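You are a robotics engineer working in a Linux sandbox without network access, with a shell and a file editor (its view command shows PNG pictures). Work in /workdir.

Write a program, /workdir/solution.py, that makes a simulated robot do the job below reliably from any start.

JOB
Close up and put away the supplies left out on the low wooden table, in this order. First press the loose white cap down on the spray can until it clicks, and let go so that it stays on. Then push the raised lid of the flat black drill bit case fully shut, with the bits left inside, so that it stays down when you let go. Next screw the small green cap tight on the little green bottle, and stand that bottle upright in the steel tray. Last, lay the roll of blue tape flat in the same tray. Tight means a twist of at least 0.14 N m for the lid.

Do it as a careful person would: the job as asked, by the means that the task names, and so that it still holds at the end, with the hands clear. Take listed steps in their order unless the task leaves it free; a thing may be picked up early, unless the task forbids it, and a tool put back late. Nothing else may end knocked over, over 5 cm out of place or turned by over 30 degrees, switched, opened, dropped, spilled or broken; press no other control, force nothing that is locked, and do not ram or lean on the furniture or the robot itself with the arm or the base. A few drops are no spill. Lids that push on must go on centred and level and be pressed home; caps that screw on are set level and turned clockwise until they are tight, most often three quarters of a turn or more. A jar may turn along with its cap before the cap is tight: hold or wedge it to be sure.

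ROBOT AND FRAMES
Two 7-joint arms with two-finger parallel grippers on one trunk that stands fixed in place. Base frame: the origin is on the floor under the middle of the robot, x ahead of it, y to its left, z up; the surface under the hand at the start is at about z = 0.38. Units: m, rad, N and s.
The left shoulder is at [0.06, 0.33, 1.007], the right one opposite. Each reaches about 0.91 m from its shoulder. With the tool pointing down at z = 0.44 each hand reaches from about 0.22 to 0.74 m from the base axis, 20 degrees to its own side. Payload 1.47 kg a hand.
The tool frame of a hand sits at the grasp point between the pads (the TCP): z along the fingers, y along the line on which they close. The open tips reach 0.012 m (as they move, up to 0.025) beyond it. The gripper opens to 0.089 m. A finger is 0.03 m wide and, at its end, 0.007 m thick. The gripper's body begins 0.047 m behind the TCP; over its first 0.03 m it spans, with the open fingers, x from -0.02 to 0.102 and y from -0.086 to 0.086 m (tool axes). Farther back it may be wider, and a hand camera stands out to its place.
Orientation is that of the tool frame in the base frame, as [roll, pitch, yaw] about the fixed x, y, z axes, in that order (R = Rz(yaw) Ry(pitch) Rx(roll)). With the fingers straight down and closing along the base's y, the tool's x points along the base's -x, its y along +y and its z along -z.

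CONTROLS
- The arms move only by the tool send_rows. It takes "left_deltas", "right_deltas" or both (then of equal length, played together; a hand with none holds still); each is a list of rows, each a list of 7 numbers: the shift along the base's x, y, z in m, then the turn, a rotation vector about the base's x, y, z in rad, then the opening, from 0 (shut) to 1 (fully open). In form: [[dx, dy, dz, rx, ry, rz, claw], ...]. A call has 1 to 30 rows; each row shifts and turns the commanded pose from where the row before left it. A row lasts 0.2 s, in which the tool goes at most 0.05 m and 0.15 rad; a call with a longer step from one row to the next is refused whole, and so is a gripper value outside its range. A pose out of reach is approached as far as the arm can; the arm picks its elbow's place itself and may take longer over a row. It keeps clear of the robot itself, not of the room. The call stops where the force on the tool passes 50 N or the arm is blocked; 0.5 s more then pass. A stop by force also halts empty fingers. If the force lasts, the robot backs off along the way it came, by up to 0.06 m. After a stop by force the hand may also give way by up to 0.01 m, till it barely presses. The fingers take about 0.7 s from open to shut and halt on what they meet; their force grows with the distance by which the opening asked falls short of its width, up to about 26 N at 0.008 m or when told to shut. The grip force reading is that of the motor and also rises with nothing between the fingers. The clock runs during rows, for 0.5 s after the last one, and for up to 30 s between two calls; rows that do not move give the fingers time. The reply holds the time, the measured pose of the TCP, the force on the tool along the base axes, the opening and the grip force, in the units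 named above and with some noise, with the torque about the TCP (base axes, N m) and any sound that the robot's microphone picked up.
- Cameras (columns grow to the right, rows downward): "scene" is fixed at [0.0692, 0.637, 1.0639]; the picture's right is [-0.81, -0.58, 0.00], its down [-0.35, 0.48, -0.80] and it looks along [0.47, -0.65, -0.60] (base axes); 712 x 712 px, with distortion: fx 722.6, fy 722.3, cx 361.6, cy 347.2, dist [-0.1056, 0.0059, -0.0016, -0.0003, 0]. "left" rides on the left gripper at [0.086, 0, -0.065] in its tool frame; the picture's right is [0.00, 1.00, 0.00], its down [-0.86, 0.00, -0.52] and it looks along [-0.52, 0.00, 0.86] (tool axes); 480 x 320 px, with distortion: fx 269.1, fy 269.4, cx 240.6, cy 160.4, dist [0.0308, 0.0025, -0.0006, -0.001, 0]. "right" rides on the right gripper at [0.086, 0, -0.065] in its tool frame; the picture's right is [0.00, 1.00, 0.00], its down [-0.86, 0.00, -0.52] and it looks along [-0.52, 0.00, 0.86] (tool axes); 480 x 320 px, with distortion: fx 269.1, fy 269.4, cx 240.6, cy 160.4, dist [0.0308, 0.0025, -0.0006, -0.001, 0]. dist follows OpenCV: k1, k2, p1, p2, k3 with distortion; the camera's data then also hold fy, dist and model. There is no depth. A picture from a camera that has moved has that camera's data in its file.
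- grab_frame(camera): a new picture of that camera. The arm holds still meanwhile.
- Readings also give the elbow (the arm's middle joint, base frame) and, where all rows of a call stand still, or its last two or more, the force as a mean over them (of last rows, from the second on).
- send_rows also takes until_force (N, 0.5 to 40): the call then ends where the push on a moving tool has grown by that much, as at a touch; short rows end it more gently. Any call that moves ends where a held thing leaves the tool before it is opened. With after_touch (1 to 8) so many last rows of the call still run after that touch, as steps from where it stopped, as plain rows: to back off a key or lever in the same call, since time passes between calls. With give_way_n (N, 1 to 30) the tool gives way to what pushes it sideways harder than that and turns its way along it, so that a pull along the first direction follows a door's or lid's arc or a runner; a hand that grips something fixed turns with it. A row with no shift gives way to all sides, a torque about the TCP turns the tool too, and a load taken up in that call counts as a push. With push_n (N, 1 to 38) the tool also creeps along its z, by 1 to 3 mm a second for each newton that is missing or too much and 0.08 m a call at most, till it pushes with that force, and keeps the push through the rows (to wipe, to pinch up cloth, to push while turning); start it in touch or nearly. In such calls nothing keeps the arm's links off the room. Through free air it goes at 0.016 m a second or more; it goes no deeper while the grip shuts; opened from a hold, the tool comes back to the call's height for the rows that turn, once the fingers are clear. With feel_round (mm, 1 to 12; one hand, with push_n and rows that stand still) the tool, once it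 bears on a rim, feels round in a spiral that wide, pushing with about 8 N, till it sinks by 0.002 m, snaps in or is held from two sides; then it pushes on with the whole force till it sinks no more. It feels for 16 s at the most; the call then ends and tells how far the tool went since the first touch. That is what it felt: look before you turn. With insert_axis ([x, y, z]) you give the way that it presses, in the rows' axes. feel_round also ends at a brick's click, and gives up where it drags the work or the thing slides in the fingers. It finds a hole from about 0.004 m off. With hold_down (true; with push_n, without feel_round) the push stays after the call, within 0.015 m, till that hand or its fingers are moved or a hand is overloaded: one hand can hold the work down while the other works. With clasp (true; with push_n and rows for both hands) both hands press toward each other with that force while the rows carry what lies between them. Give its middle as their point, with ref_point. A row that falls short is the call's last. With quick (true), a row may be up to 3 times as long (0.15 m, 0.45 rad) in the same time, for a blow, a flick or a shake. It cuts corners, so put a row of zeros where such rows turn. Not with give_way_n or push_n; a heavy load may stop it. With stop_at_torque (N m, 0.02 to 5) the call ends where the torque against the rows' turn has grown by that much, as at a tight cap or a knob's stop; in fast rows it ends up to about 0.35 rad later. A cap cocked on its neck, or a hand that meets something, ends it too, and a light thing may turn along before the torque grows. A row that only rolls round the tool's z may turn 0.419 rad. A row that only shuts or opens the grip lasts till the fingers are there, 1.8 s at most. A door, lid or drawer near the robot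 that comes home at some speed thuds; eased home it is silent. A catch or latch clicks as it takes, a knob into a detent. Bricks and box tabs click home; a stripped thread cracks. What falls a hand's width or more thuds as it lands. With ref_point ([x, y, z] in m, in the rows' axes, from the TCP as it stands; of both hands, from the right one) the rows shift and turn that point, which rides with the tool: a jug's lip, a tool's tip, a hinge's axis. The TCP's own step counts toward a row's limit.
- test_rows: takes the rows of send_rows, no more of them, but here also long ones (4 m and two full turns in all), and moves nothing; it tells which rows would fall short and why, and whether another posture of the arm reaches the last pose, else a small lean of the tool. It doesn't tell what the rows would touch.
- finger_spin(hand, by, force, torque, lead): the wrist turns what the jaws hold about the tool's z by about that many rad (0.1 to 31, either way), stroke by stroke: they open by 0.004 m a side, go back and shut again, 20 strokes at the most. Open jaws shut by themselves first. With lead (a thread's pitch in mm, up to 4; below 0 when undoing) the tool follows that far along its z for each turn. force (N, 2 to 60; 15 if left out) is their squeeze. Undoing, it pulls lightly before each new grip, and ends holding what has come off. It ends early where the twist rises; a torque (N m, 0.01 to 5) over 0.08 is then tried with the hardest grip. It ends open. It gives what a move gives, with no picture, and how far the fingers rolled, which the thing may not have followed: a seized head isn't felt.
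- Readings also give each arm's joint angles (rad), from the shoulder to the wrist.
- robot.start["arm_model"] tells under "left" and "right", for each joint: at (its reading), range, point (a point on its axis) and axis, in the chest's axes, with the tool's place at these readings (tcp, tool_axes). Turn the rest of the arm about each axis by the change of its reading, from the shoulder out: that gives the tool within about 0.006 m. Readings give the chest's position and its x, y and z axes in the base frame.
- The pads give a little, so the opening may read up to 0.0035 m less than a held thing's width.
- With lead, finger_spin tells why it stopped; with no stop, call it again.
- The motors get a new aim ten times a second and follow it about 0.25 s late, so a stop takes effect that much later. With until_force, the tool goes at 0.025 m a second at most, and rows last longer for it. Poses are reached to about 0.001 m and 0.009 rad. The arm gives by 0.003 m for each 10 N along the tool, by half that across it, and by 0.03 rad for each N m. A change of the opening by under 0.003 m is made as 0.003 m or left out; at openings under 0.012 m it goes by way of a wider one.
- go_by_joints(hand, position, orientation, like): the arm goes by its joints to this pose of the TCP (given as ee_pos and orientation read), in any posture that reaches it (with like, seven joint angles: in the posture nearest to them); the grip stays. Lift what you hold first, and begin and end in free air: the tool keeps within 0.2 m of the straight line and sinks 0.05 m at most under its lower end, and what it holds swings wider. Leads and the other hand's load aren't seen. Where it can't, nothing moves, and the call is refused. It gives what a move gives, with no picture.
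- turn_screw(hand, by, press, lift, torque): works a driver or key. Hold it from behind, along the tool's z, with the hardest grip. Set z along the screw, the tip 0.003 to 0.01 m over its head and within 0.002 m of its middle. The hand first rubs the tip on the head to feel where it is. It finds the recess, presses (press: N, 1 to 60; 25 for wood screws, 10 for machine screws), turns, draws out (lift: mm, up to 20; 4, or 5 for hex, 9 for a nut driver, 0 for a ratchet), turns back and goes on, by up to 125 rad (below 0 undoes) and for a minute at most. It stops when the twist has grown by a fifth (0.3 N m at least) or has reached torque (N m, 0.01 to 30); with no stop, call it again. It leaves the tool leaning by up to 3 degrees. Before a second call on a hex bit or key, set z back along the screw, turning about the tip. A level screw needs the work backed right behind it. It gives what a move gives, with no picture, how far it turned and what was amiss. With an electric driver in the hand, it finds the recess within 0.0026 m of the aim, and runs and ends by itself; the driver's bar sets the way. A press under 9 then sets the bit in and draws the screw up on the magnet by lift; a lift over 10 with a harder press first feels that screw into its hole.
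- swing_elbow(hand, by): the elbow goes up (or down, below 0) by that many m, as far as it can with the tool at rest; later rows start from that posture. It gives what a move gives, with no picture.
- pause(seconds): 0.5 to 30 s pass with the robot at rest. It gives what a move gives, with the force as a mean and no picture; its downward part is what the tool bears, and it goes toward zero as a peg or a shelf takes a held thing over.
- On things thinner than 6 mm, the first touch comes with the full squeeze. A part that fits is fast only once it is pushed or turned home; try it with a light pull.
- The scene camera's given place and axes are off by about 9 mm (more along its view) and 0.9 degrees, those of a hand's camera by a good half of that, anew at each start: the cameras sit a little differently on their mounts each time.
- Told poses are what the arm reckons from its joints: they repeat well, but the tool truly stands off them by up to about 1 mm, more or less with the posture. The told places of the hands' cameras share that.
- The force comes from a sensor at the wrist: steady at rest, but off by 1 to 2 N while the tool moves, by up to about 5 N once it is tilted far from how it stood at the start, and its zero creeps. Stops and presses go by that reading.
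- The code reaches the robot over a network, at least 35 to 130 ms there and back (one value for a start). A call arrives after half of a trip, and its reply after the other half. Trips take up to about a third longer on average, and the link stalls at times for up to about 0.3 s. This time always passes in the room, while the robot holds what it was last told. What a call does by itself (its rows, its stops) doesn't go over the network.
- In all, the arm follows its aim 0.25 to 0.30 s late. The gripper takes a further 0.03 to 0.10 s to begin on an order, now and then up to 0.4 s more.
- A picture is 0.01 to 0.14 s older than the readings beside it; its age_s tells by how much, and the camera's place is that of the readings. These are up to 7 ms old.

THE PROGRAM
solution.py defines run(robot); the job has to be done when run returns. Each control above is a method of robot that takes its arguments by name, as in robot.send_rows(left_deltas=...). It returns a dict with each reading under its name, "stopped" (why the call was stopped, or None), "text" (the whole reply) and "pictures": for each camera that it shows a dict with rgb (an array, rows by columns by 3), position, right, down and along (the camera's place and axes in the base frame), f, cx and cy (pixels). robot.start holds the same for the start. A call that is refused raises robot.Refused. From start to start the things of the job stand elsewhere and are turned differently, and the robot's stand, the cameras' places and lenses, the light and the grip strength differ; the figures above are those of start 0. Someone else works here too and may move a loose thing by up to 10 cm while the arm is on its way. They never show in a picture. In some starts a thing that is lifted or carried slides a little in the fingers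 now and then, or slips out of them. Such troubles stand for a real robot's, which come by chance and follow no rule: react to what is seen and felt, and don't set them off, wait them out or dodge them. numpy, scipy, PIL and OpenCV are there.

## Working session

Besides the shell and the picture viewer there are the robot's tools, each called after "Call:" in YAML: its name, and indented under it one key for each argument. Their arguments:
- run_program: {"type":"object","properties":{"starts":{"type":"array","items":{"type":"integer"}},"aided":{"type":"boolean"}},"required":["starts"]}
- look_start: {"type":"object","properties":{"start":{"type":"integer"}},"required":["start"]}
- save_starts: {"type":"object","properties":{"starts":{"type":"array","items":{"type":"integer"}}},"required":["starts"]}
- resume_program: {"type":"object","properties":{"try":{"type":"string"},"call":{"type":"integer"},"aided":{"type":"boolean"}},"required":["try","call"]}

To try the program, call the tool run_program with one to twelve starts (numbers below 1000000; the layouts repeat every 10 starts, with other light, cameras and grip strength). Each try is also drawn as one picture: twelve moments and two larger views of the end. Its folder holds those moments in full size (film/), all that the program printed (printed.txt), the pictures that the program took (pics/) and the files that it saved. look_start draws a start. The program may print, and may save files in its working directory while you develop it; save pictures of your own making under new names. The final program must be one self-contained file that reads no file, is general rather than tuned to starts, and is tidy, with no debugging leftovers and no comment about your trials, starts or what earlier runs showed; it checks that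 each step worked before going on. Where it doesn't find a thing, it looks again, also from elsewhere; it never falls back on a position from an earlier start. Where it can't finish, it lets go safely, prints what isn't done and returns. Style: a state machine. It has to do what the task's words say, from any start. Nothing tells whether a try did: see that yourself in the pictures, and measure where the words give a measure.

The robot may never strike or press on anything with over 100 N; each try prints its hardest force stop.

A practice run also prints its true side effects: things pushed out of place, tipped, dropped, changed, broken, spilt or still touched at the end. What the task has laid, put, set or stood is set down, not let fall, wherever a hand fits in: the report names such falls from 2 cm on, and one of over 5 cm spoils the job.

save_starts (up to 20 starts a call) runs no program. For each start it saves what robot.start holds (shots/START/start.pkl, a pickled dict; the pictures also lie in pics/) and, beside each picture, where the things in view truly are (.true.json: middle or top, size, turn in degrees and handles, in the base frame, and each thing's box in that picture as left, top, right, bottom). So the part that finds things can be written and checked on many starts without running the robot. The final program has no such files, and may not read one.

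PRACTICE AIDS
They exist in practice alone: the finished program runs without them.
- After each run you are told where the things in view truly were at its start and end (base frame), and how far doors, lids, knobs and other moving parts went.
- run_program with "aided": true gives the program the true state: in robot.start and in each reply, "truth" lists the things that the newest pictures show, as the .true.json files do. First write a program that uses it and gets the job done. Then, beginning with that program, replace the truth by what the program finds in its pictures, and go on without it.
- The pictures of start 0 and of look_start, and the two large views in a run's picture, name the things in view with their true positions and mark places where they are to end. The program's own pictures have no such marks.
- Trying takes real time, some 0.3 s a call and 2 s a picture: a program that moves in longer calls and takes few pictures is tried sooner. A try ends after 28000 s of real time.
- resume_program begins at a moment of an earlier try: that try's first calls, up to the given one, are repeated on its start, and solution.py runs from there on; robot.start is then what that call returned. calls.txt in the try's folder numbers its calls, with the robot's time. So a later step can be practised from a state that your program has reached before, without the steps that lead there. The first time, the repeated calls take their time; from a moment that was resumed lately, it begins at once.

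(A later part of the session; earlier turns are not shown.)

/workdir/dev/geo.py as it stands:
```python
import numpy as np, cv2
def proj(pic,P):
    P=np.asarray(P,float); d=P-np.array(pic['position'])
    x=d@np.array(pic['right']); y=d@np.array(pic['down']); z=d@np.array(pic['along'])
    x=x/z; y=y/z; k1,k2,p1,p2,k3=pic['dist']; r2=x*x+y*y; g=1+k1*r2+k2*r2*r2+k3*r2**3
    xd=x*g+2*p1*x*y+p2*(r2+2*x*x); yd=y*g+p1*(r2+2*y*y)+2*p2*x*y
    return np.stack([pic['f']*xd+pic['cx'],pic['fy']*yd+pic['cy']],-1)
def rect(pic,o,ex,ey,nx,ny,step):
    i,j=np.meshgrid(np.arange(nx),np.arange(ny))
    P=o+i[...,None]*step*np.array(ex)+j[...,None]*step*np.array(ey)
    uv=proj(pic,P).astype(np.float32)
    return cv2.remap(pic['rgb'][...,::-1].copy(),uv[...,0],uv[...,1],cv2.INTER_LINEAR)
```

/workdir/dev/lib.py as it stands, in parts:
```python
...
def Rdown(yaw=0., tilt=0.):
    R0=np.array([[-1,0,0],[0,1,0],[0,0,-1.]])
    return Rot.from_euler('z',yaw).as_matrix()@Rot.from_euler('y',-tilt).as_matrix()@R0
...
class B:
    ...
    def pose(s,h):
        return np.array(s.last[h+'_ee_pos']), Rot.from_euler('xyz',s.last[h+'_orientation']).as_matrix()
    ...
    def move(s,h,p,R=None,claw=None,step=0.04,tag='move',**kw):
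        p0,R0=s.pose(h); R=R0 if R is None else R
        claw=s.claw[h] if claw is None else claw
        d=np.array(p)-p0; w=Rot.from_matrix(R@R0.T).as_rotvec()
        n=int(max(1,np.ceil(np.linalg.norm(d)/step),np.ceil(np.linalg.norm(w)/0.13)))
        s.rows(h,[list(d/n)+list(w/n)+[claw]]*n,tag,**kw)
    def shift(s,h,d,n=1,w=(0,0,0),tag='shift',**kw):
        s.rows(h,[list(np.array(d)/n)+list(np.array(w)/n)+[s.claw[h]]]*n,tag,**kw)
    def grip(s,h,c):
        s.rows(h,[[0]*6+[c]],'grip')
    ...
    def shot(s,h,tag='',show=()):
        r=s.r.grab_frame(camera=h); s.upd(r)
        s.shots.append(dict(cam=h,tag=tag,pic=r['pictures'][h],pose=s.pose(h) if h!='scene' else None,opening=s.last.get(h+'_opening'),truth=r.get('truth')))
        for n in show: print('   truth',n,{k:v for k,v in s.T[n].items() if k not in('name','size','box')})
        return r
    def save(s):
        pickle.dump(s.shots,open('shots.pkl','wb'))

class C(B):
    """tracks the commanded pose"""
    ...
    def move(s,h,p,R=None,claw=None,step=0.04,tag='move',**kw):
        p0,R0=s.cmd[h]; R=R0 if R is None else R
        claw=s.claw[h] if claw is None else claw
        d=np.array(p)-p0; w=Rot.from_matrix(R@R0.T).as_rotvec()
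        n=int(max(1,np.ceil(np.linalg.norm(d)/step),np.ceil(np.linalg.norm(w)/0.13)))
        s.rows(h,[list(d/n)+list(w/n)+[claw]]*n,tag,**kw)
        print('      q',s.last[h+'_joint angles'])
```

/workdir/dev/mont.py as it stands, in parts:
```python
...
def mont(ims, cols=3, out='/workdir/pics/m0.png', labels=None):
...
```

Call:
resume_program:
  try: "008_start5"
  call: 102
  aided: true

```text
start 5: the program ran to its end; ended at 169 s after 90 calls; force stops 0; side effects: green bottle is still touched; green bottle/cap is still touched; picture: runs/009_start5/film.png
truly, at the start (base frame, m): spray can middle [0.597, -0.023, 0.469], turned -78.0 degrees; drill bit case lid middle [0.545, 0.06, 0.428], turned to 100.0 degrees (shut 0.0, open 120.0); empty oil bottle middle [0.656, 0.16, 0.444], turned 107.0 degrees; bolt dish top [0.356, 0.036, 0.384], turned 92.0 degrees; insulating tape middle [0.43, 0.17, 0.389], turned -90.0 degrees; lid middle [0.28, -0.12, 0.406], turned -90.0 degrees; box bolt middle [0.317, -0.006, 0.39], turned 57.0 degrees; parts tray middle [0.356, 0.036, 0.392], turned 92.0 degrees; lid middle [0.57, 0.3, 0.388], turned -90.0 degrees; drill bit case middle [0.51, 0.06, 0.39], turned -90.0 degrees; drill bit middle [0.524, 0.06, 0.387], turned -90.0 degrees; drill bit middle [0.51, 0.065, 0.387], turned -90.0 degrees; job sheet middle [0.556, 0.185, 0.381], its own corners [[0.511, 0.264, 0.38], [0.466, 0.169, 0.381], [0.601, 0.107, 0.38], [0.645, 0.202, 0.38]], 100% lying open; box bolt middle [0.314, 0.044, 0.39], turned 57.0 degrees; drill bit middle [0.496, 0.07, 0.387], turned -90.0 degrees
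truly, at the end (base frame, m): spray can middle [0.598, -0.023, 0.469], turned -78.0 degrees; drill bit case lid middle [0.511, 0.059, 0.403], turned to -0.0 degrees (shut 0.0, open 120.0); empty oil bottle middle [0.44, -0.089, 0.444], turned 103.0 degrees; bolt dish top [0.356, 0.036, 0.384], turned 92.0 degrees; insulating tape middle [0.43, 0.17, 0.389], turned -90.0 degrees; lid middle [0.44, -0.089, 0.504], turned -89.0 degrees; box bolt middle [0.317, -0.006, 0.39], turned 57.0 degrees; parts tray middle [0.356, 0.036, 0.392], turned 92.0 degrees; lid middle [0.598, -0.023, 0.553], turned -90.0 degrees; drill bit case middle [0.512, 0.059, 0.39], turned -90.0 degrees; box bolt middle [0.314, 0.044, 0.39], turned 57.0 degrees; job sheet middle [0.556, 0.185, 0.381], its own corners [[0.511, 0.264, 0.38], [0.466, 0.169, 0.381], [0.601, 0.107, 0.38], [0.645, 0.202, 0.38]], 100% lying open
truly, parts that move: drill bit case lid turns from 0 (shut) to 120 (open) degrees: 100 at the start, -0 to 100 on the way, -0 at the end
51] [3.14, -0.003, 0.258] F [-0.2, 0.4, 0.4] T [-0.05, -0.03, 0.0] o 0.0371 0.1 ['left_mean force: [-0.23, 0.31, 0.36]', 'right_mean force: [0.15, -0.16, 0.74]']
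## open rel 166.0 byaw 103.0 z [0.496, 0.512] tcp 0.5351 Fz 0.4 Tz 0.0 holderTz 0.04 []
shift l t 159.2 [0.4397, -0.0898, 0.5357] [-3.14, 0.002, 1.458] F [0.0, -0.1, -0.3] T [0.01, 0.0, 0.0] o 0.0371 0.0 []
grip l t 160.2 [0.4404, -0.09, 0.5362] [-3.141, 0.002, 1.458] F [-0.6, 0.3, 3.2] T [0.02, -0.02, -0.01] o 0.0 15.0 ['left_mean force: [-0.51, 0.27, 2.64]', 'right_mean force: [0.56, -0.37, 0.76]']
## regrip rel 166.0 byaw 103.0 z [0.496, 0.512] tcp 0.5362 Fz 3.2 Tz -0.01 holderTz 0.02 []
grip l t 161.4 [0.4395, -0.0898, 0.5356] [-3.141, 0.002, 1.458] F [-0.3, 0.1, 0.1] T [-0.01, -0.04, -0.01] o 0.0367 0.0 ['left_mean force: [-0.15, -0.03, 1.32]', 'right_mean force: [0.24, -0.14, 0.75]']
## open rel 166.0 byaw 103.0 z [0.496, 0.512] tcp 0.5356 Fz 0.1 Tz -0.01 holderTz 0.05 []
grip l t 162.7 [0.4398, -0.0899, 0.5365] [-3.141, 0.002, 1.458] F [-0.1, 0.1, 2.4] T [0.02, 0.01, -0.01] o 0.0 14.8 ['left_mean force: [-0.38, 0.11, 1.97]', 'right_mean force: [0.62, -0.23, 0.75]']
## regrip rel 166.0 byaw 103.0 z [0.496, 0.512] tcp 0.5365 Fz 2.4 Tz -0.01 holderTz 0.07 []
shift l t 163.7 [0.4399, -0.09, 0.5365] [3.141, 0.002, 1.496] F [-0.4, 0.3, 2.7] T [0.01, -0.02, -0.03] o 0.0 15.0 []
## undo0 rel 166.0 byaw 103.0 z [0.496, 0.512] tcp 0.5365 Fz 2.7 Tz -0.03 holderTz 0.07 []
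shift l t 164.8 [0.44, -0.0901, 0.5365] [3.142, 0.002, 1.541] F [-0.4, 0.6, 3.0] T [-0.03, -0.03, -0.03] o 0.0 15.0 []
## undo1 rel 166.0 byaw 103.0 z [0.496, 0.512] tcp 0.5365 Fz 3.0 Tz -0.03 holderTz 0.07 []
shift l t 165.9 [0.4399, -0.0899, 0.5365] [3.141, 0.003, 1.578] F [-0.3, -0.2, 2.7] T [0.03, -0.04, -0.03] o 0.0 15.6 []
## undo2 rel 166.0 byaw 103.0 z [0.496, 0.512] tcp 0.5365 Fz 2.7 Tz -0.03 holderTz 0.04 []
shift l t 167.0 [0.4401, -0.0901, 0.5365] [-3.138, -0.002, 1.621] F [-0.3, -0.1, 3.5] T [0.03, -0.01, -0.03] o 0.0 14.3 []
## undo3 rel 167.0 byaw 103.0 z [0.496, 0.512] tcp 0.5365 Fz 3.5 Tz -0.03 holderTz 0.05 []
shift l t 168.0 [0.44, -0.0901, 0.5365] [-3.136, 0.0, 1.66] F [-0.5, 0.1, 2.9] T [0.01, -0.02, -0.03] o 0.0 15.0 []
## undo4 rel 167.0 byaw 103.0 z [0.496, 0.512] tcp 0.5365 Fz 2.9 Tz -0.03 holderTz 0.04 []
shift l t 169.1 [0.44, -0.0901, 0.5365] [-3.137, 0.0, 1.7] F [-0.7, 0.5, 3.0] T [-0.06, -0.01, -0.03] o 0.0 15.4 []
## undo5 rel 168.0 byaw 103.0 z [0.496, 0.512] tcp 0.5365 Fz 3.0 Tz -0.03 holderTz 0.05 []
```

```bash
cd /workdir; D=$(ls -d runs/* | tail -1); grep '##' $D/printed.txt | cut -c1-150
```

```text
## above rel 81.0 byaw 104.0 z [0.512, 0.528] tcp 0.5401 Fz 0.0 Tz 0.0 holderTz 0.06 []
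## touch rel 81.0 byaw 104.0 z [0.508, 0.524] tcp 0.5363 Fz 0.3 Tz 0.0 holderTz 0.07 ["stopped in row 6 (left hand): the force on the tool changed by 
## push rel 81.0 byaw 104.0 z [0.507, 0.523] tcp 0.5353 Fz -0.2 Tz 0.0 holderTz 0.06 []
## 0.0 rel 69.0 byaw 104.0 z [0.507, 0.523] tcp 0.5354 Fz -0.5 Tz 0.0 holderTz 0.06 []
## 0.1 rel 58.0 byaw 104.0 z [0.507, 0.523] tcp 0.5355 Fz -0.4 Tz 0.0 holderTz 0.06 []
## 0.2 rel 47.0 byaw 104.0 z [0.507, 0.523] tcp 0.5353 Fz 0.0 Tz 0.0 holderTz 0.06 []
## 0.3 rel 35.0 byaw 104.0 z [0.507, 0.523] tcp 0.5353 Fz -0.1 Tz -0.01 holderTz 0.05 []
## 0.4 rel 24.0 byaw 104.0 z [0.507, 0.523] tcp 0.5353 Fz -0.3 Tz 0.0 holderTz 0.07 []
## 0.5 rel 12.0 byaw 104.0 z [0.507, 0.523] tcp 0.5351 Fz 0.0 Tz -0.01 holderTz 0.07 []
## open rel 12.0 byaw 104.0 z [0.498, 0.515] tcp 0.5352 Fz 0.0 Tz -0.01 holderTz 0.07 []
## regrip rel 12.0 byaw 104.0 z [0.498, 0.515] tcp 0.5357 Fz 0.0 Tz -0.02 holderTz 0.09 []
## 1.0 rel 1.0 byaw 103.0 z [0.498, 0.514] tcp 0.5356 Fz 0.1 Tz 0.01 holderTz 0.07 []
## 1.1 rel 350.0 byaw 103.0 z [0.498, 0.514] tcp 0.5354 Fz 0.1 Tz 0.01 holderTz 0.06 []
## 1.2 rel 338.0 byaw 103.0 z [0.498, 0.514] tcp 0.5353 Fz 0.3 Tz 0.01 holderTz 0.08 []
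## 1.3 rel 327.0 byaw 103.0 z [0.498, 0.514] tcp 0.5352 Fz 0.2 Tz 0.0 holderTz 0.07 []
## 1.4 rel 315.0 byaw 103.0 z [0.498, 0.514] tcp 0.5355 Fz -0.4 Tz 0.02 holderTz 0.05 []
## 1.5 rel 304.0 byaw 103.0 z [0.498, 0.514] tcp 0.5355 Fz -0.2 Tz 0.03 holderTz 0.03 []
## open rel 303.0 byaw 104.0 z [0.498, 0.514] tcp 0.5357 Fz -0.3 Tz 0.0 holderTz 0.09 []
## regrip rel 304.0 byaw 103.0 z [0.498, 0.514] tcp 0.5355 Fz 0.0 Tz 0.0 holderTz 0.09 []
## 2.0 rel 293.0 byaw 103.0 z [0.498, 0.514] tcp 0.5353 Fz -0.2 Tz 0.01 holderTz 0.07 []
## 2.1 rel 281.0 byaw 103.0 z [0.497, 0.514] tcp 0.5352 Fz 0.0 Tz 0.0 holderTz 0.08 []
## 2.2 rel 270.0 byaw 103.0 z [0.497, 0.513] tcp 0.5351 Fz 0.2 Tz 0.02 holderTz 0.05 []
## 2.3 rel 258.0 byaw 103.0 z [0.497, 0.513] tcp 0.5351 Fz -0.4 Tz 0.02 holderTz 0.06 []
## 2.4 rel 247.0 byaw 103.0 z [0.497, 0.513] tcp 0.5349 Fz 0.3 Tz 0.01 holderTz 0.05 []
## 2.5 rel 235.0 byaw 103.0 z [0.497, 0.513] tcp 0.5352 Fz 0.3 Tz 0.02 holderTz 0.04 []
## open rel 235.0 byaw 103.0 z [0.497, 0.513] tcp 0.5349 Fz 0.1 Tz -0.01 holderTz 0.08 []
## regrip rel 235.0 byaw 103.0 z [0.497, 0.513] tcp 0.5358 Fz 0.6 Tz 0.0 holderTz 0.06 []
## 3.0 rel 224.0 byaw 103.0 z [0.497, 0.513] tcp 0.5356 Fz 0.0 Tz 0.01 holderTz 0.04 []
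## 3.1 rel 212.0 byaw 103.0 z [0.497, 0.513] tcp 0.5355 Fz -0.2 Tz 0.01 holderTz 0.05 []
## 3.2 rel 201.0 byaw 103.0 z [0.497, 0.513] tcp 0.5354 Fz -0.1 Tz 0.01 holderTz 0.04 []
## 3.3 rel 190.0 byaw 103.0 z [0.496, 0.513] tcp 0.5353 Fz 0.1 Tz 0.01 holderTz 0.03 []
## 3.4 rel 178.0 byaw 103.0 z [0.496, 0.512] tcp 0.5352 Fz 0.1 Tz 0.01 holderTz 0.02 []
## 3.5 rel 166.0 byaw 103.0 z [0.496, 0.512] tcp 0.5351 Fz 0.1 Tz 0.02 holderTz 0.02 []
## open rel 166.0 byaw 103.0 z [0.496, 0.512] tcp 0.5351 Fz 0.4 Tz 0.0 holderTz 0.04 []
## regrip rel 166.0 byaw 103.0 z [0.496, 0.512] tcp 0.5362 Fz 3.2 Tz -0.01 holderTz 0.02 []
## open rel 166.0 byaw 103.0 z [0.496, 0.512] tcp 0.5356 Fz 0.1 Tz -0.01 holderTz 0.05 []
## regrip rel 166.0 byaw 103.0 z [0.496, 0.512] tcp 0.5365 Fz 2.4 Tz -0.01 holderTz 0.07 []
## undo0 rel 166.0 byaw 103.0 z [0.496, 0.512] tcp 0.5365 Fz 2.7 Tz -0.03 holderTz 0.07 []
## undo1 rel 166.0 byaw 103.0 z [0.496, 0.512] tcp 0.5365 Fz 3.0 Tz -0.03 holderTz 0.07 []
## undo2 rel 166.0 byaw 103.0 z [0.496, 0.512] tcp 0.5365 Fz 2.7 Tz -0.03 holderTz 0.04 []
## undo3 rel 167.0 byaw 103.0 z [0.496, 0.512] tcp 0.5365 Fz 3.5 Tz -0.03 holderTz 0.05 []
## undo4 rel 167.0 byaw 103.0 z [0.496, 0.512] tcp 0.5365 Fz 2.9 Tz -0.03 holderTz 0.04 []
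## undo5 rel 168.0 byaw 103.0 z [0.496, 0.512] tcp 0.5365 Fz 3.0 Tz -0.03 holderTz 0.05 []
```

```bash
cd /workdir; cat > solution.py <<'EOF'
import sys; sys.path.insert(0,'/workdir/dev')
from lib import *
def run(robot):
    b=C(robot)
    try: go(b)
    finally: b.save()
def go(b):
    T=b.T; h='left'; BO=['empty oil bottle']; GB=['gcap']+BO
    b.claw['left']=0; b.claw['right']=0
    def st(tag):
        l=b.last; b.shot(h); g=T['gcap']; o=T[BO[0]]
        print('##',tag,'rel',(g['yaw']-o['yaw'])%360,'byaw',o['yaw'],'z',g['foot_top_z'],'tcp',l['left_ee_pos'],round(l['left_orientation'][2],3),'Fz',l['left_contact_force'][2],'Tz',l['left_torque'][2],'hTz',l['right_torque'][2],[x[:60] for x in l['text'].split('\n') if 'heard' in x or 'stopped' in x or 'felt' in x or 'feel' in x])
    b.move(h,[0.4412,-0.0895,0.54],Rdown(4.6),step=0.01); st('above')
    b.shift(h,[0,0,-0.02],n=20,until_force=2); st('touch')
    b.shift(h,[0,0,0],n=2,push_n=8,feel_round=4); print(b.last['text']); st('felt')
    b.grip(h,0.42); st('open'); 
    b.cmd[h]=b.pose(h)
    b.move(h,[0.44,-0.089,0.5255],Rdown(4.6)); b.grip(h,0); st('regrip')
    for k in range(8):
        b.shift(h,[0,0,0],w=[0,0,-1.2],n=12,stop_at_torque=0.06); st(f'{k}')
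        if 'stopped' in b.last['text']: break
        b.grip(h,0.42); b.move(h,b.cmd[h][0]-[0,0,0.0005],Rdown(4.6)); b.grip(h,0)
    for i in range(12):
        b.shift(h,[0,0,0],w=[0,0,-0.04],n=2); st(f'more{i}')
        if abs(b.last['left_torque'][2])>0.4: break
    b.grip(h,0.42); st('open'); b.grip(h,0); st('regrip')
    for i in range(6):
        b.shift(h,[0,0,0],w=[0,0,0.02],n=2); st(f'undo{i}')
EOF
```

```text
(no output)
```

Call:
resume_program:
  try: "008_start5"
  call: 102
  aided: true

```text
start 5: the program ran to its end; ended at 173 s after 68 calls; force stops 0; side effects: green bottle is still touched; green bottle/cap is still touched; picture: runs/010_start5/film.png
truly, at the start (base frame, m): spray can middle [0.597, -0.023, 0.469], turned -78.0 degrees; drill bit case lid middle [0.545, 0.06, 0.428], turned to 100.0 degrees (shut 0.0, open 120.0); empty oil bottle middle [0.656, 0.16, 0.444], turned 107.0 degrees; bolt dish top [0.356, 0.036, 0.384], turned 92.0 degrees; insulating tape middle [0.43, 0.17, 0.389], turned -90.0 degrees; lid middle [0.28, -0.12, 0.406], turned -90.0 degrees; box bolt middle [0.317, -0.006, 0.39], turned 57.0 degrees; parts tray middle [0.356, 0.036, 0.392], turned 92.0 degrees; lid middle [0.57, 0.3, 0.388], turned -90.0 degrees; drill bit case middle [0.51, 0.06, 0.39], turned -90.0 degrees; drill bit middle [0.524, 0.06, 0.387], turned -90.0 degrees; drill bit middle [0.51, 0.065, 0.387], turned -90.0 degrees; job sheet middle [0.556, 0.185, 0.381], its own corners [[0.511, 0.264, 0.38], [0.466, 0.169, 0.381], [0.601, 0.107, 0.38], [0.645, 0.202, 0.38]], 100% lying open; box bolt middle [0.314, 0.044, 0.39], turned 57.0 degrees; drill bit middle [0.496, 0.07, 0.387], turned -90.0 degrees
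truly, at the end (base frame, m): spray can middle [0.598, -0.023, 0.469], turned -78.0 degrees; drill bit case lid middle [0.511, 0.059, 0.403], turned to -0.0 degrees (shut 0.0, open 120.0); empty oil bottle middle [0.44, -0.089, 0.444], turned 103.0 degrees; bolt dish top [0.356, 0.036, 0.384], turned 92.0 degrees; insulating tape middle [0.43, 0.17, 0.389], turned -90.0 degrees; lid middle [0.44, -0.089, 0.504], turned -80.0 degrees; box bolt middle [0.317, -0.006, 0.39], turned 57.0 degrees; parts tray middle [0.356, 0.036, 0.392], turned 92.0 degrees; lid middle [0.598, -0.023, 0.553], turned -90.0 degrees; drill bit case middle [0.512, 0.059, 0.39], turned -90.0 degrees; box bolt middle [0.314, 0.044, 0.39], turned 57.0 degrees; job sheet middle [0.556, 0.185, 0.381], its own corners [[0.511, 0.264, 0.38], [0.466, 0.169, 0.381], [0.601, 0.107, 0.38], [0.645, 0.202, 0.38]], 100% lying open
truly, parts that move: drill bit case lid turns from 0 (shut) to 120 (open) degrees: 100 at the start, -0 to 100 on the way, -0 at the end
[]
shift l t 163.7 [0.4398, -0.0891, 0.5247] [-3.14, -0.003, 0.314] F [-0.2, -0.3, 0.0] T [0.01, -0.02, 0.37] o 0.0273 20.8 []
## more10 rel 171.0 byaw 102.0 z [0.495, 0.512] tcp [0.4398, -0.0891, 0.5247] 0.314 Fz 0.0 Tz 0.37 hTz -0.31 []
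shift l t 164.7 [0.44, -0.0891, 0.5247] [-3.14, -0.004, 0.277] F [0.3, -0.6, 0.2] T [0.03, -0.01, 0.43] o 0.0273 21.0 []
## more11 rel 171.0 byaw 102.0 z [0.495, 0.512] tcp [0.44, -0.0891, 0.5247] 0.277 Fz 0.2 Tz 0.43 hTz -0.37 []
grip l t 165.8 [0.4399, -0.089, 0.5246] [-3.14, -0.003, 0.267] F [-0.3, -0.1, 0.0] T [0.02, -0.06, -0.01] o 0.0374 0.0 ['left_mean force: [-0.25, -0.16, 0.0]', 'right_mean force: [0.23, 0.1, 0.9]']
## open rel 171.0 byaw 103.0 z [0.495, 0.512] tcp [0.4399, -0.089, 0.5246] 0.267 Fz 0.0 Tz -0.01 hTz 0.05 []
grip l t 166.9 [0.44, -0.0891, 0.5248] [-3.14, -0.003, 0.267] F [-0.3, -0.1, 0.2] T [0.0, -0.07, -0.01] o 0.0273 20.4 ['left_mean force: [-0.3, -0.07, 0.11]', 'right_mean force: [0.26, -0.11, 0.78]']
## regrip rel 171.0 byaw 103.0 z [0.495, 0.512] tcp [0.44, -0.0891, 0.5248] 0.267 Fz 0.2 Tz -0.01 hTz 0.05 []
shift l t 167.9 [0.4399, -0.0891, 0.5248] [-3.14, -0.004, 0.278] F [-0.1, 0.1, 0.1] T [0.01, -0.04, -0.22] o 0.0273 20.1 []
## undo0 rel 171.0 byaw 103.0 z [0.495, 0.512] tcp [0.4399, -0.0891, 0.5248] 0.278 Fz 0.1 Tz -0.22 hTz 0.26 []
shift l t 169.0 [0.4399, -0.0891, 0.5248] [-3.14, -0.003, 0.293] F [0.1, 0.3, -0.2] T [-0.02, -0.01, -0.27] o 0.0273 21.1 []
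## undo1 rel 172.0 byaw 103.0 z [0.495, 0.512] tcp [0.4399, -0.0891, 0.5248] 0.293 Fz -0.2 Tz -0.27 hTz 0.31 []
shift l t 170.0 [0.4399, -0.0892, 0.5248] [-3.14, -0.004, 0.312] F [0.1, 0.2, -0.2] T [-0.01, 0.01, -0.26] o 0.0273 20.6 []
## undo2 rel 173.0 byaw 103.0 z [0.496, 0.512] tcp [0.4399, -0.0892, 0.5248] 0.312 Fz -0.2 Tz -0.26 hTz 0.31 []
shift l t 171.1 [0.4399, -0.0892, 0.5248] [-3.14, -0.003, 0.337] F [-0.1, 0.1, 0.0] T [0.0, -0.02, -0.27] o 0.0273 20.4 []
## undo3 rel 175.0 byaw 103.0 z [0.496, 0.512] tcp [0.4399, -0.0892, 0.5248] 0.337 Fz 0.0 Tz -0.27 hTz 0.32 []
shift l t 172.1 [0.44, -0.0892, 0.5248] [-3.141, -0.003, 0.356] F [-0.4, 0.4, -0.3] T [-0.03, -0.07, -0.26] o 0.0273 21.0 []
## undo4 rel 176.0 byaw 103.0 z [0.496, 0.512] tcp [0.44, -0.0892, 0.5248] 0.356 Fz -0.3 Tz -0.26 hTz 0.29 []
shift l t 173.1 [0.4399, -0.0892, 0.5248] [-3.14, -0.003, 0.375] F [-0.2, 0.4, 0.2] T [-0.02, -0.02, -0.27] o 0.0273 20.5 []
## undo5 rel 177.0 byaw 103.0 z [0.496, 0.512] tcp [0.4399, -0.0892, 0.5248] 0.375 Fz 0.2 Tz -0.27 hTz 0.32 []
```

```bash
cd /workdir; D=$(ls -d runs/* | tail -1); grep '##' $D/printed.txt | cut -c1-200; grep -i -m3 'felt\|feel' $D/printed.txt | cut -c1-700
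```

```text
## above rel 81.0 byaw 104.0 z [0.512, 0.528] tcp [0.4414, -0.0905, 0.5402] 1.463 Fz 0.2 Tz 0.0 hTz 0.05 []
## touch rel 81.0 byaw 104.0 z [0.508, 0.524] tcp [0.4417, -0.0903, 0.5363] 1.461 Fz 0.5 Tz 0.0 hTz 0.06 ['stopped in row 6 (left hand): the force on the tool changed ']
## felt rel 81.0 byaw 104.0 z [0.498, 0.515] tcp [0.4406, -0.0877, 0.5269] 1.456 Fz 0.3 Tz 0.0 hTz 0.06 ['stopped in row 2 (left hand): it sank and bears again, or is']
## open rel 81.0 byaw 104.0 z [0.498, 0.515] tcp [0.4406, -0.0876, 0.5268] 1.456 Fz -0.5 Tz 0.0 hTz 0.06 []
## regrip rel 81.0 byaw 104.0 z [0.498, 0.515] tcp [0.4399, -0.0894, 0.5262] 1.456 Fz 0.7 Tz -0.01 hTz 0.07 []
## 0 rel 12.0 byaw 104.0 z [0.498, 0.514] tcp [0.4395, -0.0887, 0.5255] 0.258 Fz 0.4 Tz 0.02 hTz 0.07 []
## 1 rel 304.0 byaw 103.0 z [0.497, 0.513] tcp [0.4401, -0.0889, 0.5249] 0.26 Fz 0.2 Tz 0.01 hTz 0.06 []
## 2 rel 236.0 byaw 103.0 z [0.497, 0.513] tcp [0.4401, -0.0893, 0.5247] 0.258 Fz -0.1 Tz -0.02 hTz 0.06 []
## 3 rel 193.0 byaw 104.0 z [0.496, 0.512] tcp [0.4399, -0.0894, 0.525] 0.74 Fz 0.0 Tz -0.09 hTz 0.16 ['stopped in row 9 (left hand): the torque grew by the amount ']
## more0 rel 193.0 byaw 103.0 z [0.496, 0.512] tcp [0.4399, -0.0893, 0.525] 0.712 Fz 0.0 Tz 0.09 hTz -0.03 []
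## more1 rel 190.0 byaw 103.0 z [0.496, 0.512] tcp [0.4399, -0.0893, 0.5249] 0.667 Fz 0.0 Tz 0.12 hTz -0.04 []
## more2 rel 188.0 byaw 103.0 z [0.496, 0.512] tcp [0.4398, -0.0893, 0.5249] 0.63 Fz 0.0 Tz 0.13 hTz -0.06 []
## more3 rel 186.0 byaw 103.0 z [0.496, 0.512] tcp [0.4398, -0.0892, 0.5249] 0.59 Fz 0.1 Tz 0.16 hTz -0.08 []
## more4 rel 183.0 byaw 103.0 z [0.496, 0.512] tcp [0.4399, -0.0892, 0.5249] 0.548 Fz -0.1 Tz 0.18 hTz -0.09 []
## more5 rel 181.0 byaw 103.0 z [0.496, 0.512] tcp [0.4399, -0.0891, 0.5248] 0.511 Fz 0.0 Tz 0.2 hTz -0.13 []
## more6 rel 179.0 byaw 103.0 z [0.496, 0.512] tcp [0.4399, -0.0891, 0.5248] 0.475 Fz 0.1 Tz 0.22 hTz -0.14 []
## more7 rel 177.0 byaw 103.0 z [0.496, 0.512] tcp [0.4398, -0.0891, 0.5248] 0.431 Fz -0.3 Tz 0.24 hTz -0.17 []
## more8 rel 175.0 byaw 103.0 z [0.496, 0.512] tcp [0.4398, -0.0891, 0.5248] 0.394 Fz 0.0 Tz 0.25 hTz -0.18 []
## more9 rel 172.0 byaw 103.0 z [0.495, 0.512] tcp [0.4398, -0.0891, 0.5247] 0.353 Fz 0.0 Tz 0.24 hTz -0.18 []
## more10 rel 171.0 byaw 102.0 z [0.495, 0.512] tcp [0.4398, -0.0891, 0.5247] 0.314 Fz 0.0 Tz 0.37 hTz -0.31 []
## more11 rel 171.0 byaw 102.0 z [0.495, 0.512] tcp [0.44, -0.0891, 0.5247] 0.277 Fz 0.2 Tz 0.43 hTz -0.37 []
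## open rel 171.0 byaw 103.0 z [0.495, 0.512] tcp [0.4399, -0.089, 0.5246] 0.267 Fz 0.0 Tz -0.01 hTz 0.05 []
## regrip rel 171.0 byaw 103.0 z [0.495, 0.512] tcp [0.44, -0.0891, 0.5248] 0.267 Fz 0.2 Tz -0.01 hTz 0.05 []
## undo0 rel 171.0 byaw 103.0 z [0.495, 0.512] tcp [0.4399, -0.0891, 0.5248] 0.278 Fz 0.1 Tz -0.22 hTz 0.26 []
## undo1 rel 172.0 byaw 103.0 z [0.495, 0.512] tcp [0.4399, -0.0891, 0.5248] 0.293 Fz -0.2 Tz -0.27 hTz 0.31 []
## undo2 rel 173.0 byaw 103.0 z [0.496, 0.512] tcp [0.4399, -0.0892, 0.5248] 0.312 Fz -0.2 Tz -0.26 hTz 0.31 []
## undo3 rel 175.0 byaw 103.0 z [0.496, 0.512] tcp [0.4399, -0.0892, 0.5248] 0.337 Fz 0.0 Tz -0.27 hTz 0.32 []
## undo4 rel 176.0 byaw 103.0 z [0.496, 0.512] tcp [0.44, -0.0892, 0.5248] 0.356 Fz -0.3 Tz -0.26 hTz 0.29 []
## undo5 rel 177.0 byaw 103.0 z [0.496, 0.512] tcp [0.4399, -0.0892, 0.5248] 0.375 Fz 0.2 Tz -0.27 hTz 0.32 []
## felt rel 81.0 byaw 104.0 z [0.498, 0.515] tcp [0.4406, -0.0877, 0.5269] 1.456 Fz 0.3 Tz 0.0 hTz 0.06 ['stopped in row 2 (left hand): it sank and bears again, or is']
```

```bash
cd /workdir; cat > dev/t1.py <<'EOF'
import sys,pickle,glob; sys.path.insert(0,'/workdir/dev')
from geo import *; from mont import mont
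ims=[]
for k in (10,16):
    s=pickle.load(open(f'shots/{k}/start.pkl','rb')); pic=s['pictures']['scene']
    im=pic['rgb'][...,::-1].copy(); im=np.clip((im/255.)**0.7*255,0,255).astype(np.uint8)
    def L(a,b,c):
        P=proj(pic,np.linspace(a,b,10)); cv2.polylines(im,[P.astype(np.int32)],False,c,1)
    for h in ('left','right'):
        m=s['arm_model'][h]; P=[np.array(p)+[0,0,1.007] for p in m['point']+[m['tcp']]]
        for a,b in zip(P,P[1:]): L(a,b,(0,0,255))
        L(P[4]-0.1*np.array(m['axis'][5]),P[4]+0.1*np.array(m['axis'][5]),(0,255,0))
        cv2.circle(im,tuple(proj(pic,P[4]+0.1*np.array(m['axis'][5])).astype(int)),3,(0,255,0),-1)
    for z in (0.74,0.70):
        c=[(-0.09,-0.44,z),(0.15,-0.44,z),(0.15,0.44,z),(-0.09,0.44,z),(-0.09,-0.44,z)]
        for a,b in zip(c,c[1:]): L(a,b,(0,255,255))
    for z,col in ((0.38,(255,0,255)),(0.6,(255,255,0))):
        for x in (0.2,0.4,0.6): L((x,0.4,z),(x,0.8,z),col)
        for y in (0.4,0.6,0.8): L((0.2,y,z),(0.6,y,z),col)
    ims.append(im)
mont(ims,2)
EOF
python3 dev/t1.py
```

```text
(no output)
```

View /workdir/pics/m0.png

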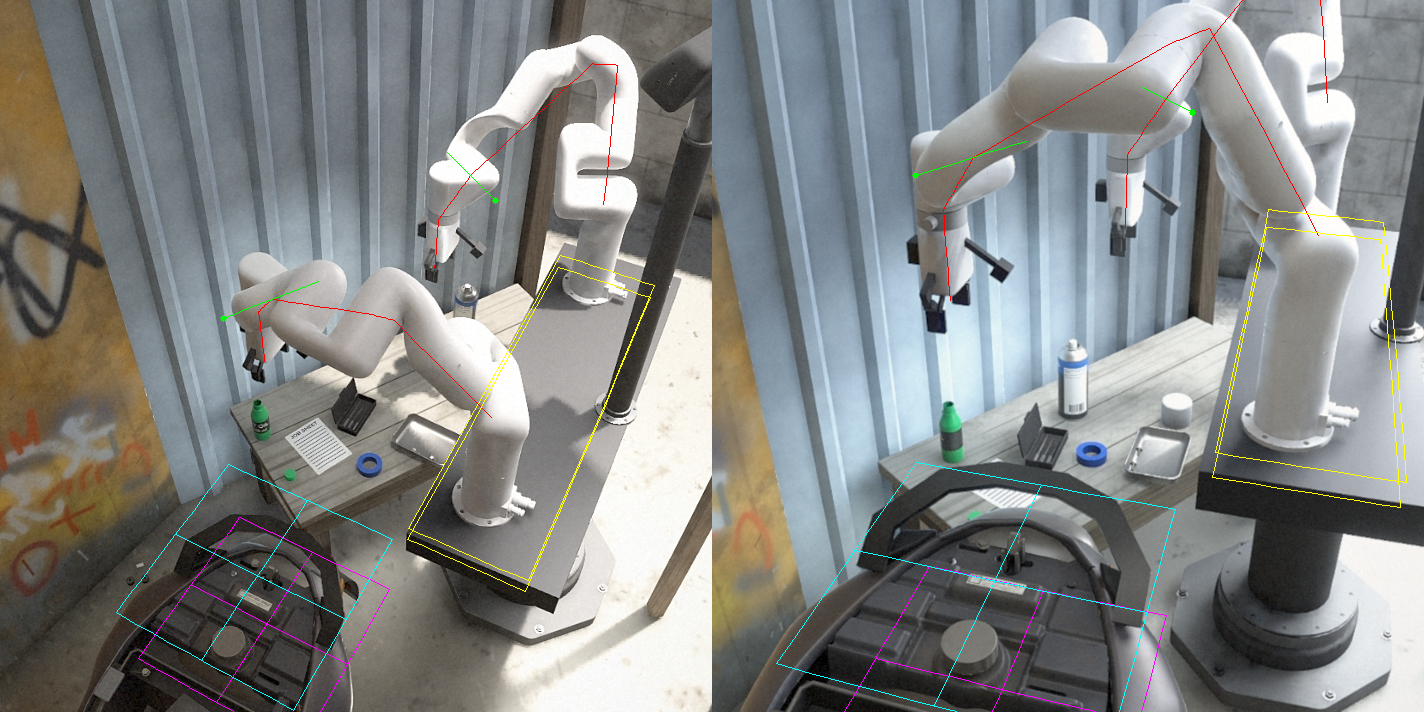

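```bash
cd /workdir; cat > solution.py <<'EOF'
import sys; sys.path.insert(0,'/workdir/dev')
from lib import *
def run(robot):
    b=C(robot); b.rep=lambda h,tag='': print(h,b.last['text'].split('\n')[-1][:0],[x[:150] for x in b.last['text'].split('\n') if 'reach' in x or 'stopped' in x]) if ('reach' in b.last['text'] or 'stopped' in b.last['text']) else None
    for c,p in robot.start['pictures'].items():
        b.shots.append(dict(cam=c,tag='start',pic=p,pose=b.pose(c) if c!='scene' else None,opening=robot.start.get(c+'_opening'),truth=robot.start['truth']))
    try: go(b)
    finally:
        b.shots.append(dict(T=b.T)); b.save()
def go(b):
    import builtins; pr=builtins.print
    builtins.print=lambda *a,**k: None if a and a[0]=='      q' else pr(*a,**k)
    T=b.T; A=-0.579; n=np.array([np.cos(A),np.sin(A),0]); t=np.array([-n[1],n[0],0]); Z=np.array([0,0,1.])
    lid=np.array(T['drill bit case lid']['pivot']); wall=0.614+(lid-[0.538,0.06,0.4])@n
    L0=b.pose('left')[0]; R0=b.pose('right')[0]; tL=L0@t; tR=R0@t
    st=lambda s,d,z: n*(wall-d)+t*s+Z*z
    def view(h,name,yaw,tilt,back,up,tag):
        c=np.array(T[name].get('centre')); top=T[name].get('foot_top_z',[0,0.44])[1]
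        p=np.array([c[0]-back*np.cos(yaw),c[1]-back*np.sin(yaw),top+up])
        q=b.cmd[h][0]
        if np.linalg.norm((q-p)[:2])>0.07:
            if q[2]<0.63: b.move(h,[q[0],q[1],0.64])
            b.move(h,[p[0],p[1],max(p[2],0.64)],Rdown(yaw,tilt))
        b.move(h,p,Rdown(yaw,tilt)); b.shot(h,tag)
    h='left'
    b.move(h,st(tL-0.06,0.24,0.72),Rdown(A+0.15,-0.15)); b.shot(h,'survey')
    b.move(h,st(tL-0.18,0.26,0.72),Rdown(A+1.5,-0.2)); b.shot(h,'survey')
    b.move(h,st(max(tL-0.25,tR+0.22),0.27,0.72),Rdown(A+0.4,-0.3)); b.shot(h,'survey')
    b.move(h,L0,Rdown(0))
    h='right'
    b.move(h,st(tR+0.0,0.22,0.72),Rdown(A,-0.2)); b.shot(h,'survey')
    b.move(h,st(tR+0.0,0.22,0.72),Rdown(A-1.0,-0.2)); b.shot(h,'survey')
    b.move(h,st(min(tR+0.1,tL-0.22),0.26,0.72),Rdown(0.4,-0.3)); b.shot(h,'survey')
    view(h,'wcap',-0.5,0,0.0,0.10,'wcap'); view(h,'wcap',-0.5,0,0.0,0.045,'wcap')
    view(h,'spray can',-0.3,0.2,0.06,0.09,'spray can'); view(h,'spray can',-0.3,0.2,0.025,0.05,'spray can')
    view(h,'parts tray',0.2,-0.3,-0.0,0.16,'parts tray')
    q=b.cmd[h][0]; b.move(h,[q[0],q[1],0.7]); b.move(h,st(min(tR,0.05),0.2,0.75),Rdown(A))
    h='left'
    view(h,'drill bit case lid',-0.2,0.1,0.04,0.16,'case'); view(h,'drill bit case lid',0.2,0.1,0.03,0.10,'case')
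    c=np.array(T['empty oil bottle']['centre']); far=np.linalg.norm(c[:2]-[0.06,0.33])
    view(h,'empty oil bottle',-0.4,0.4,0.07+max(0,far-0.72),0.13,'empty oil bottle'); view(h,'empty oil bottle',-0.4,0.4,0.04+max(0,far-0.72),0.06,'empty oil bottle')
    view(h,'gcap',0,0,0.01,0.07,'gcap')
    view(h,'insulating tape',0,0,0.0,0.07,'insulating tape')
    view(h,'parts tray',-0.2,0.0,0.0,0.14,'parts tray')
    q=b.cmd[h][0]; b.move(h,[q[0],q[1],0.7])
EOF
```

```text
(no output)
```

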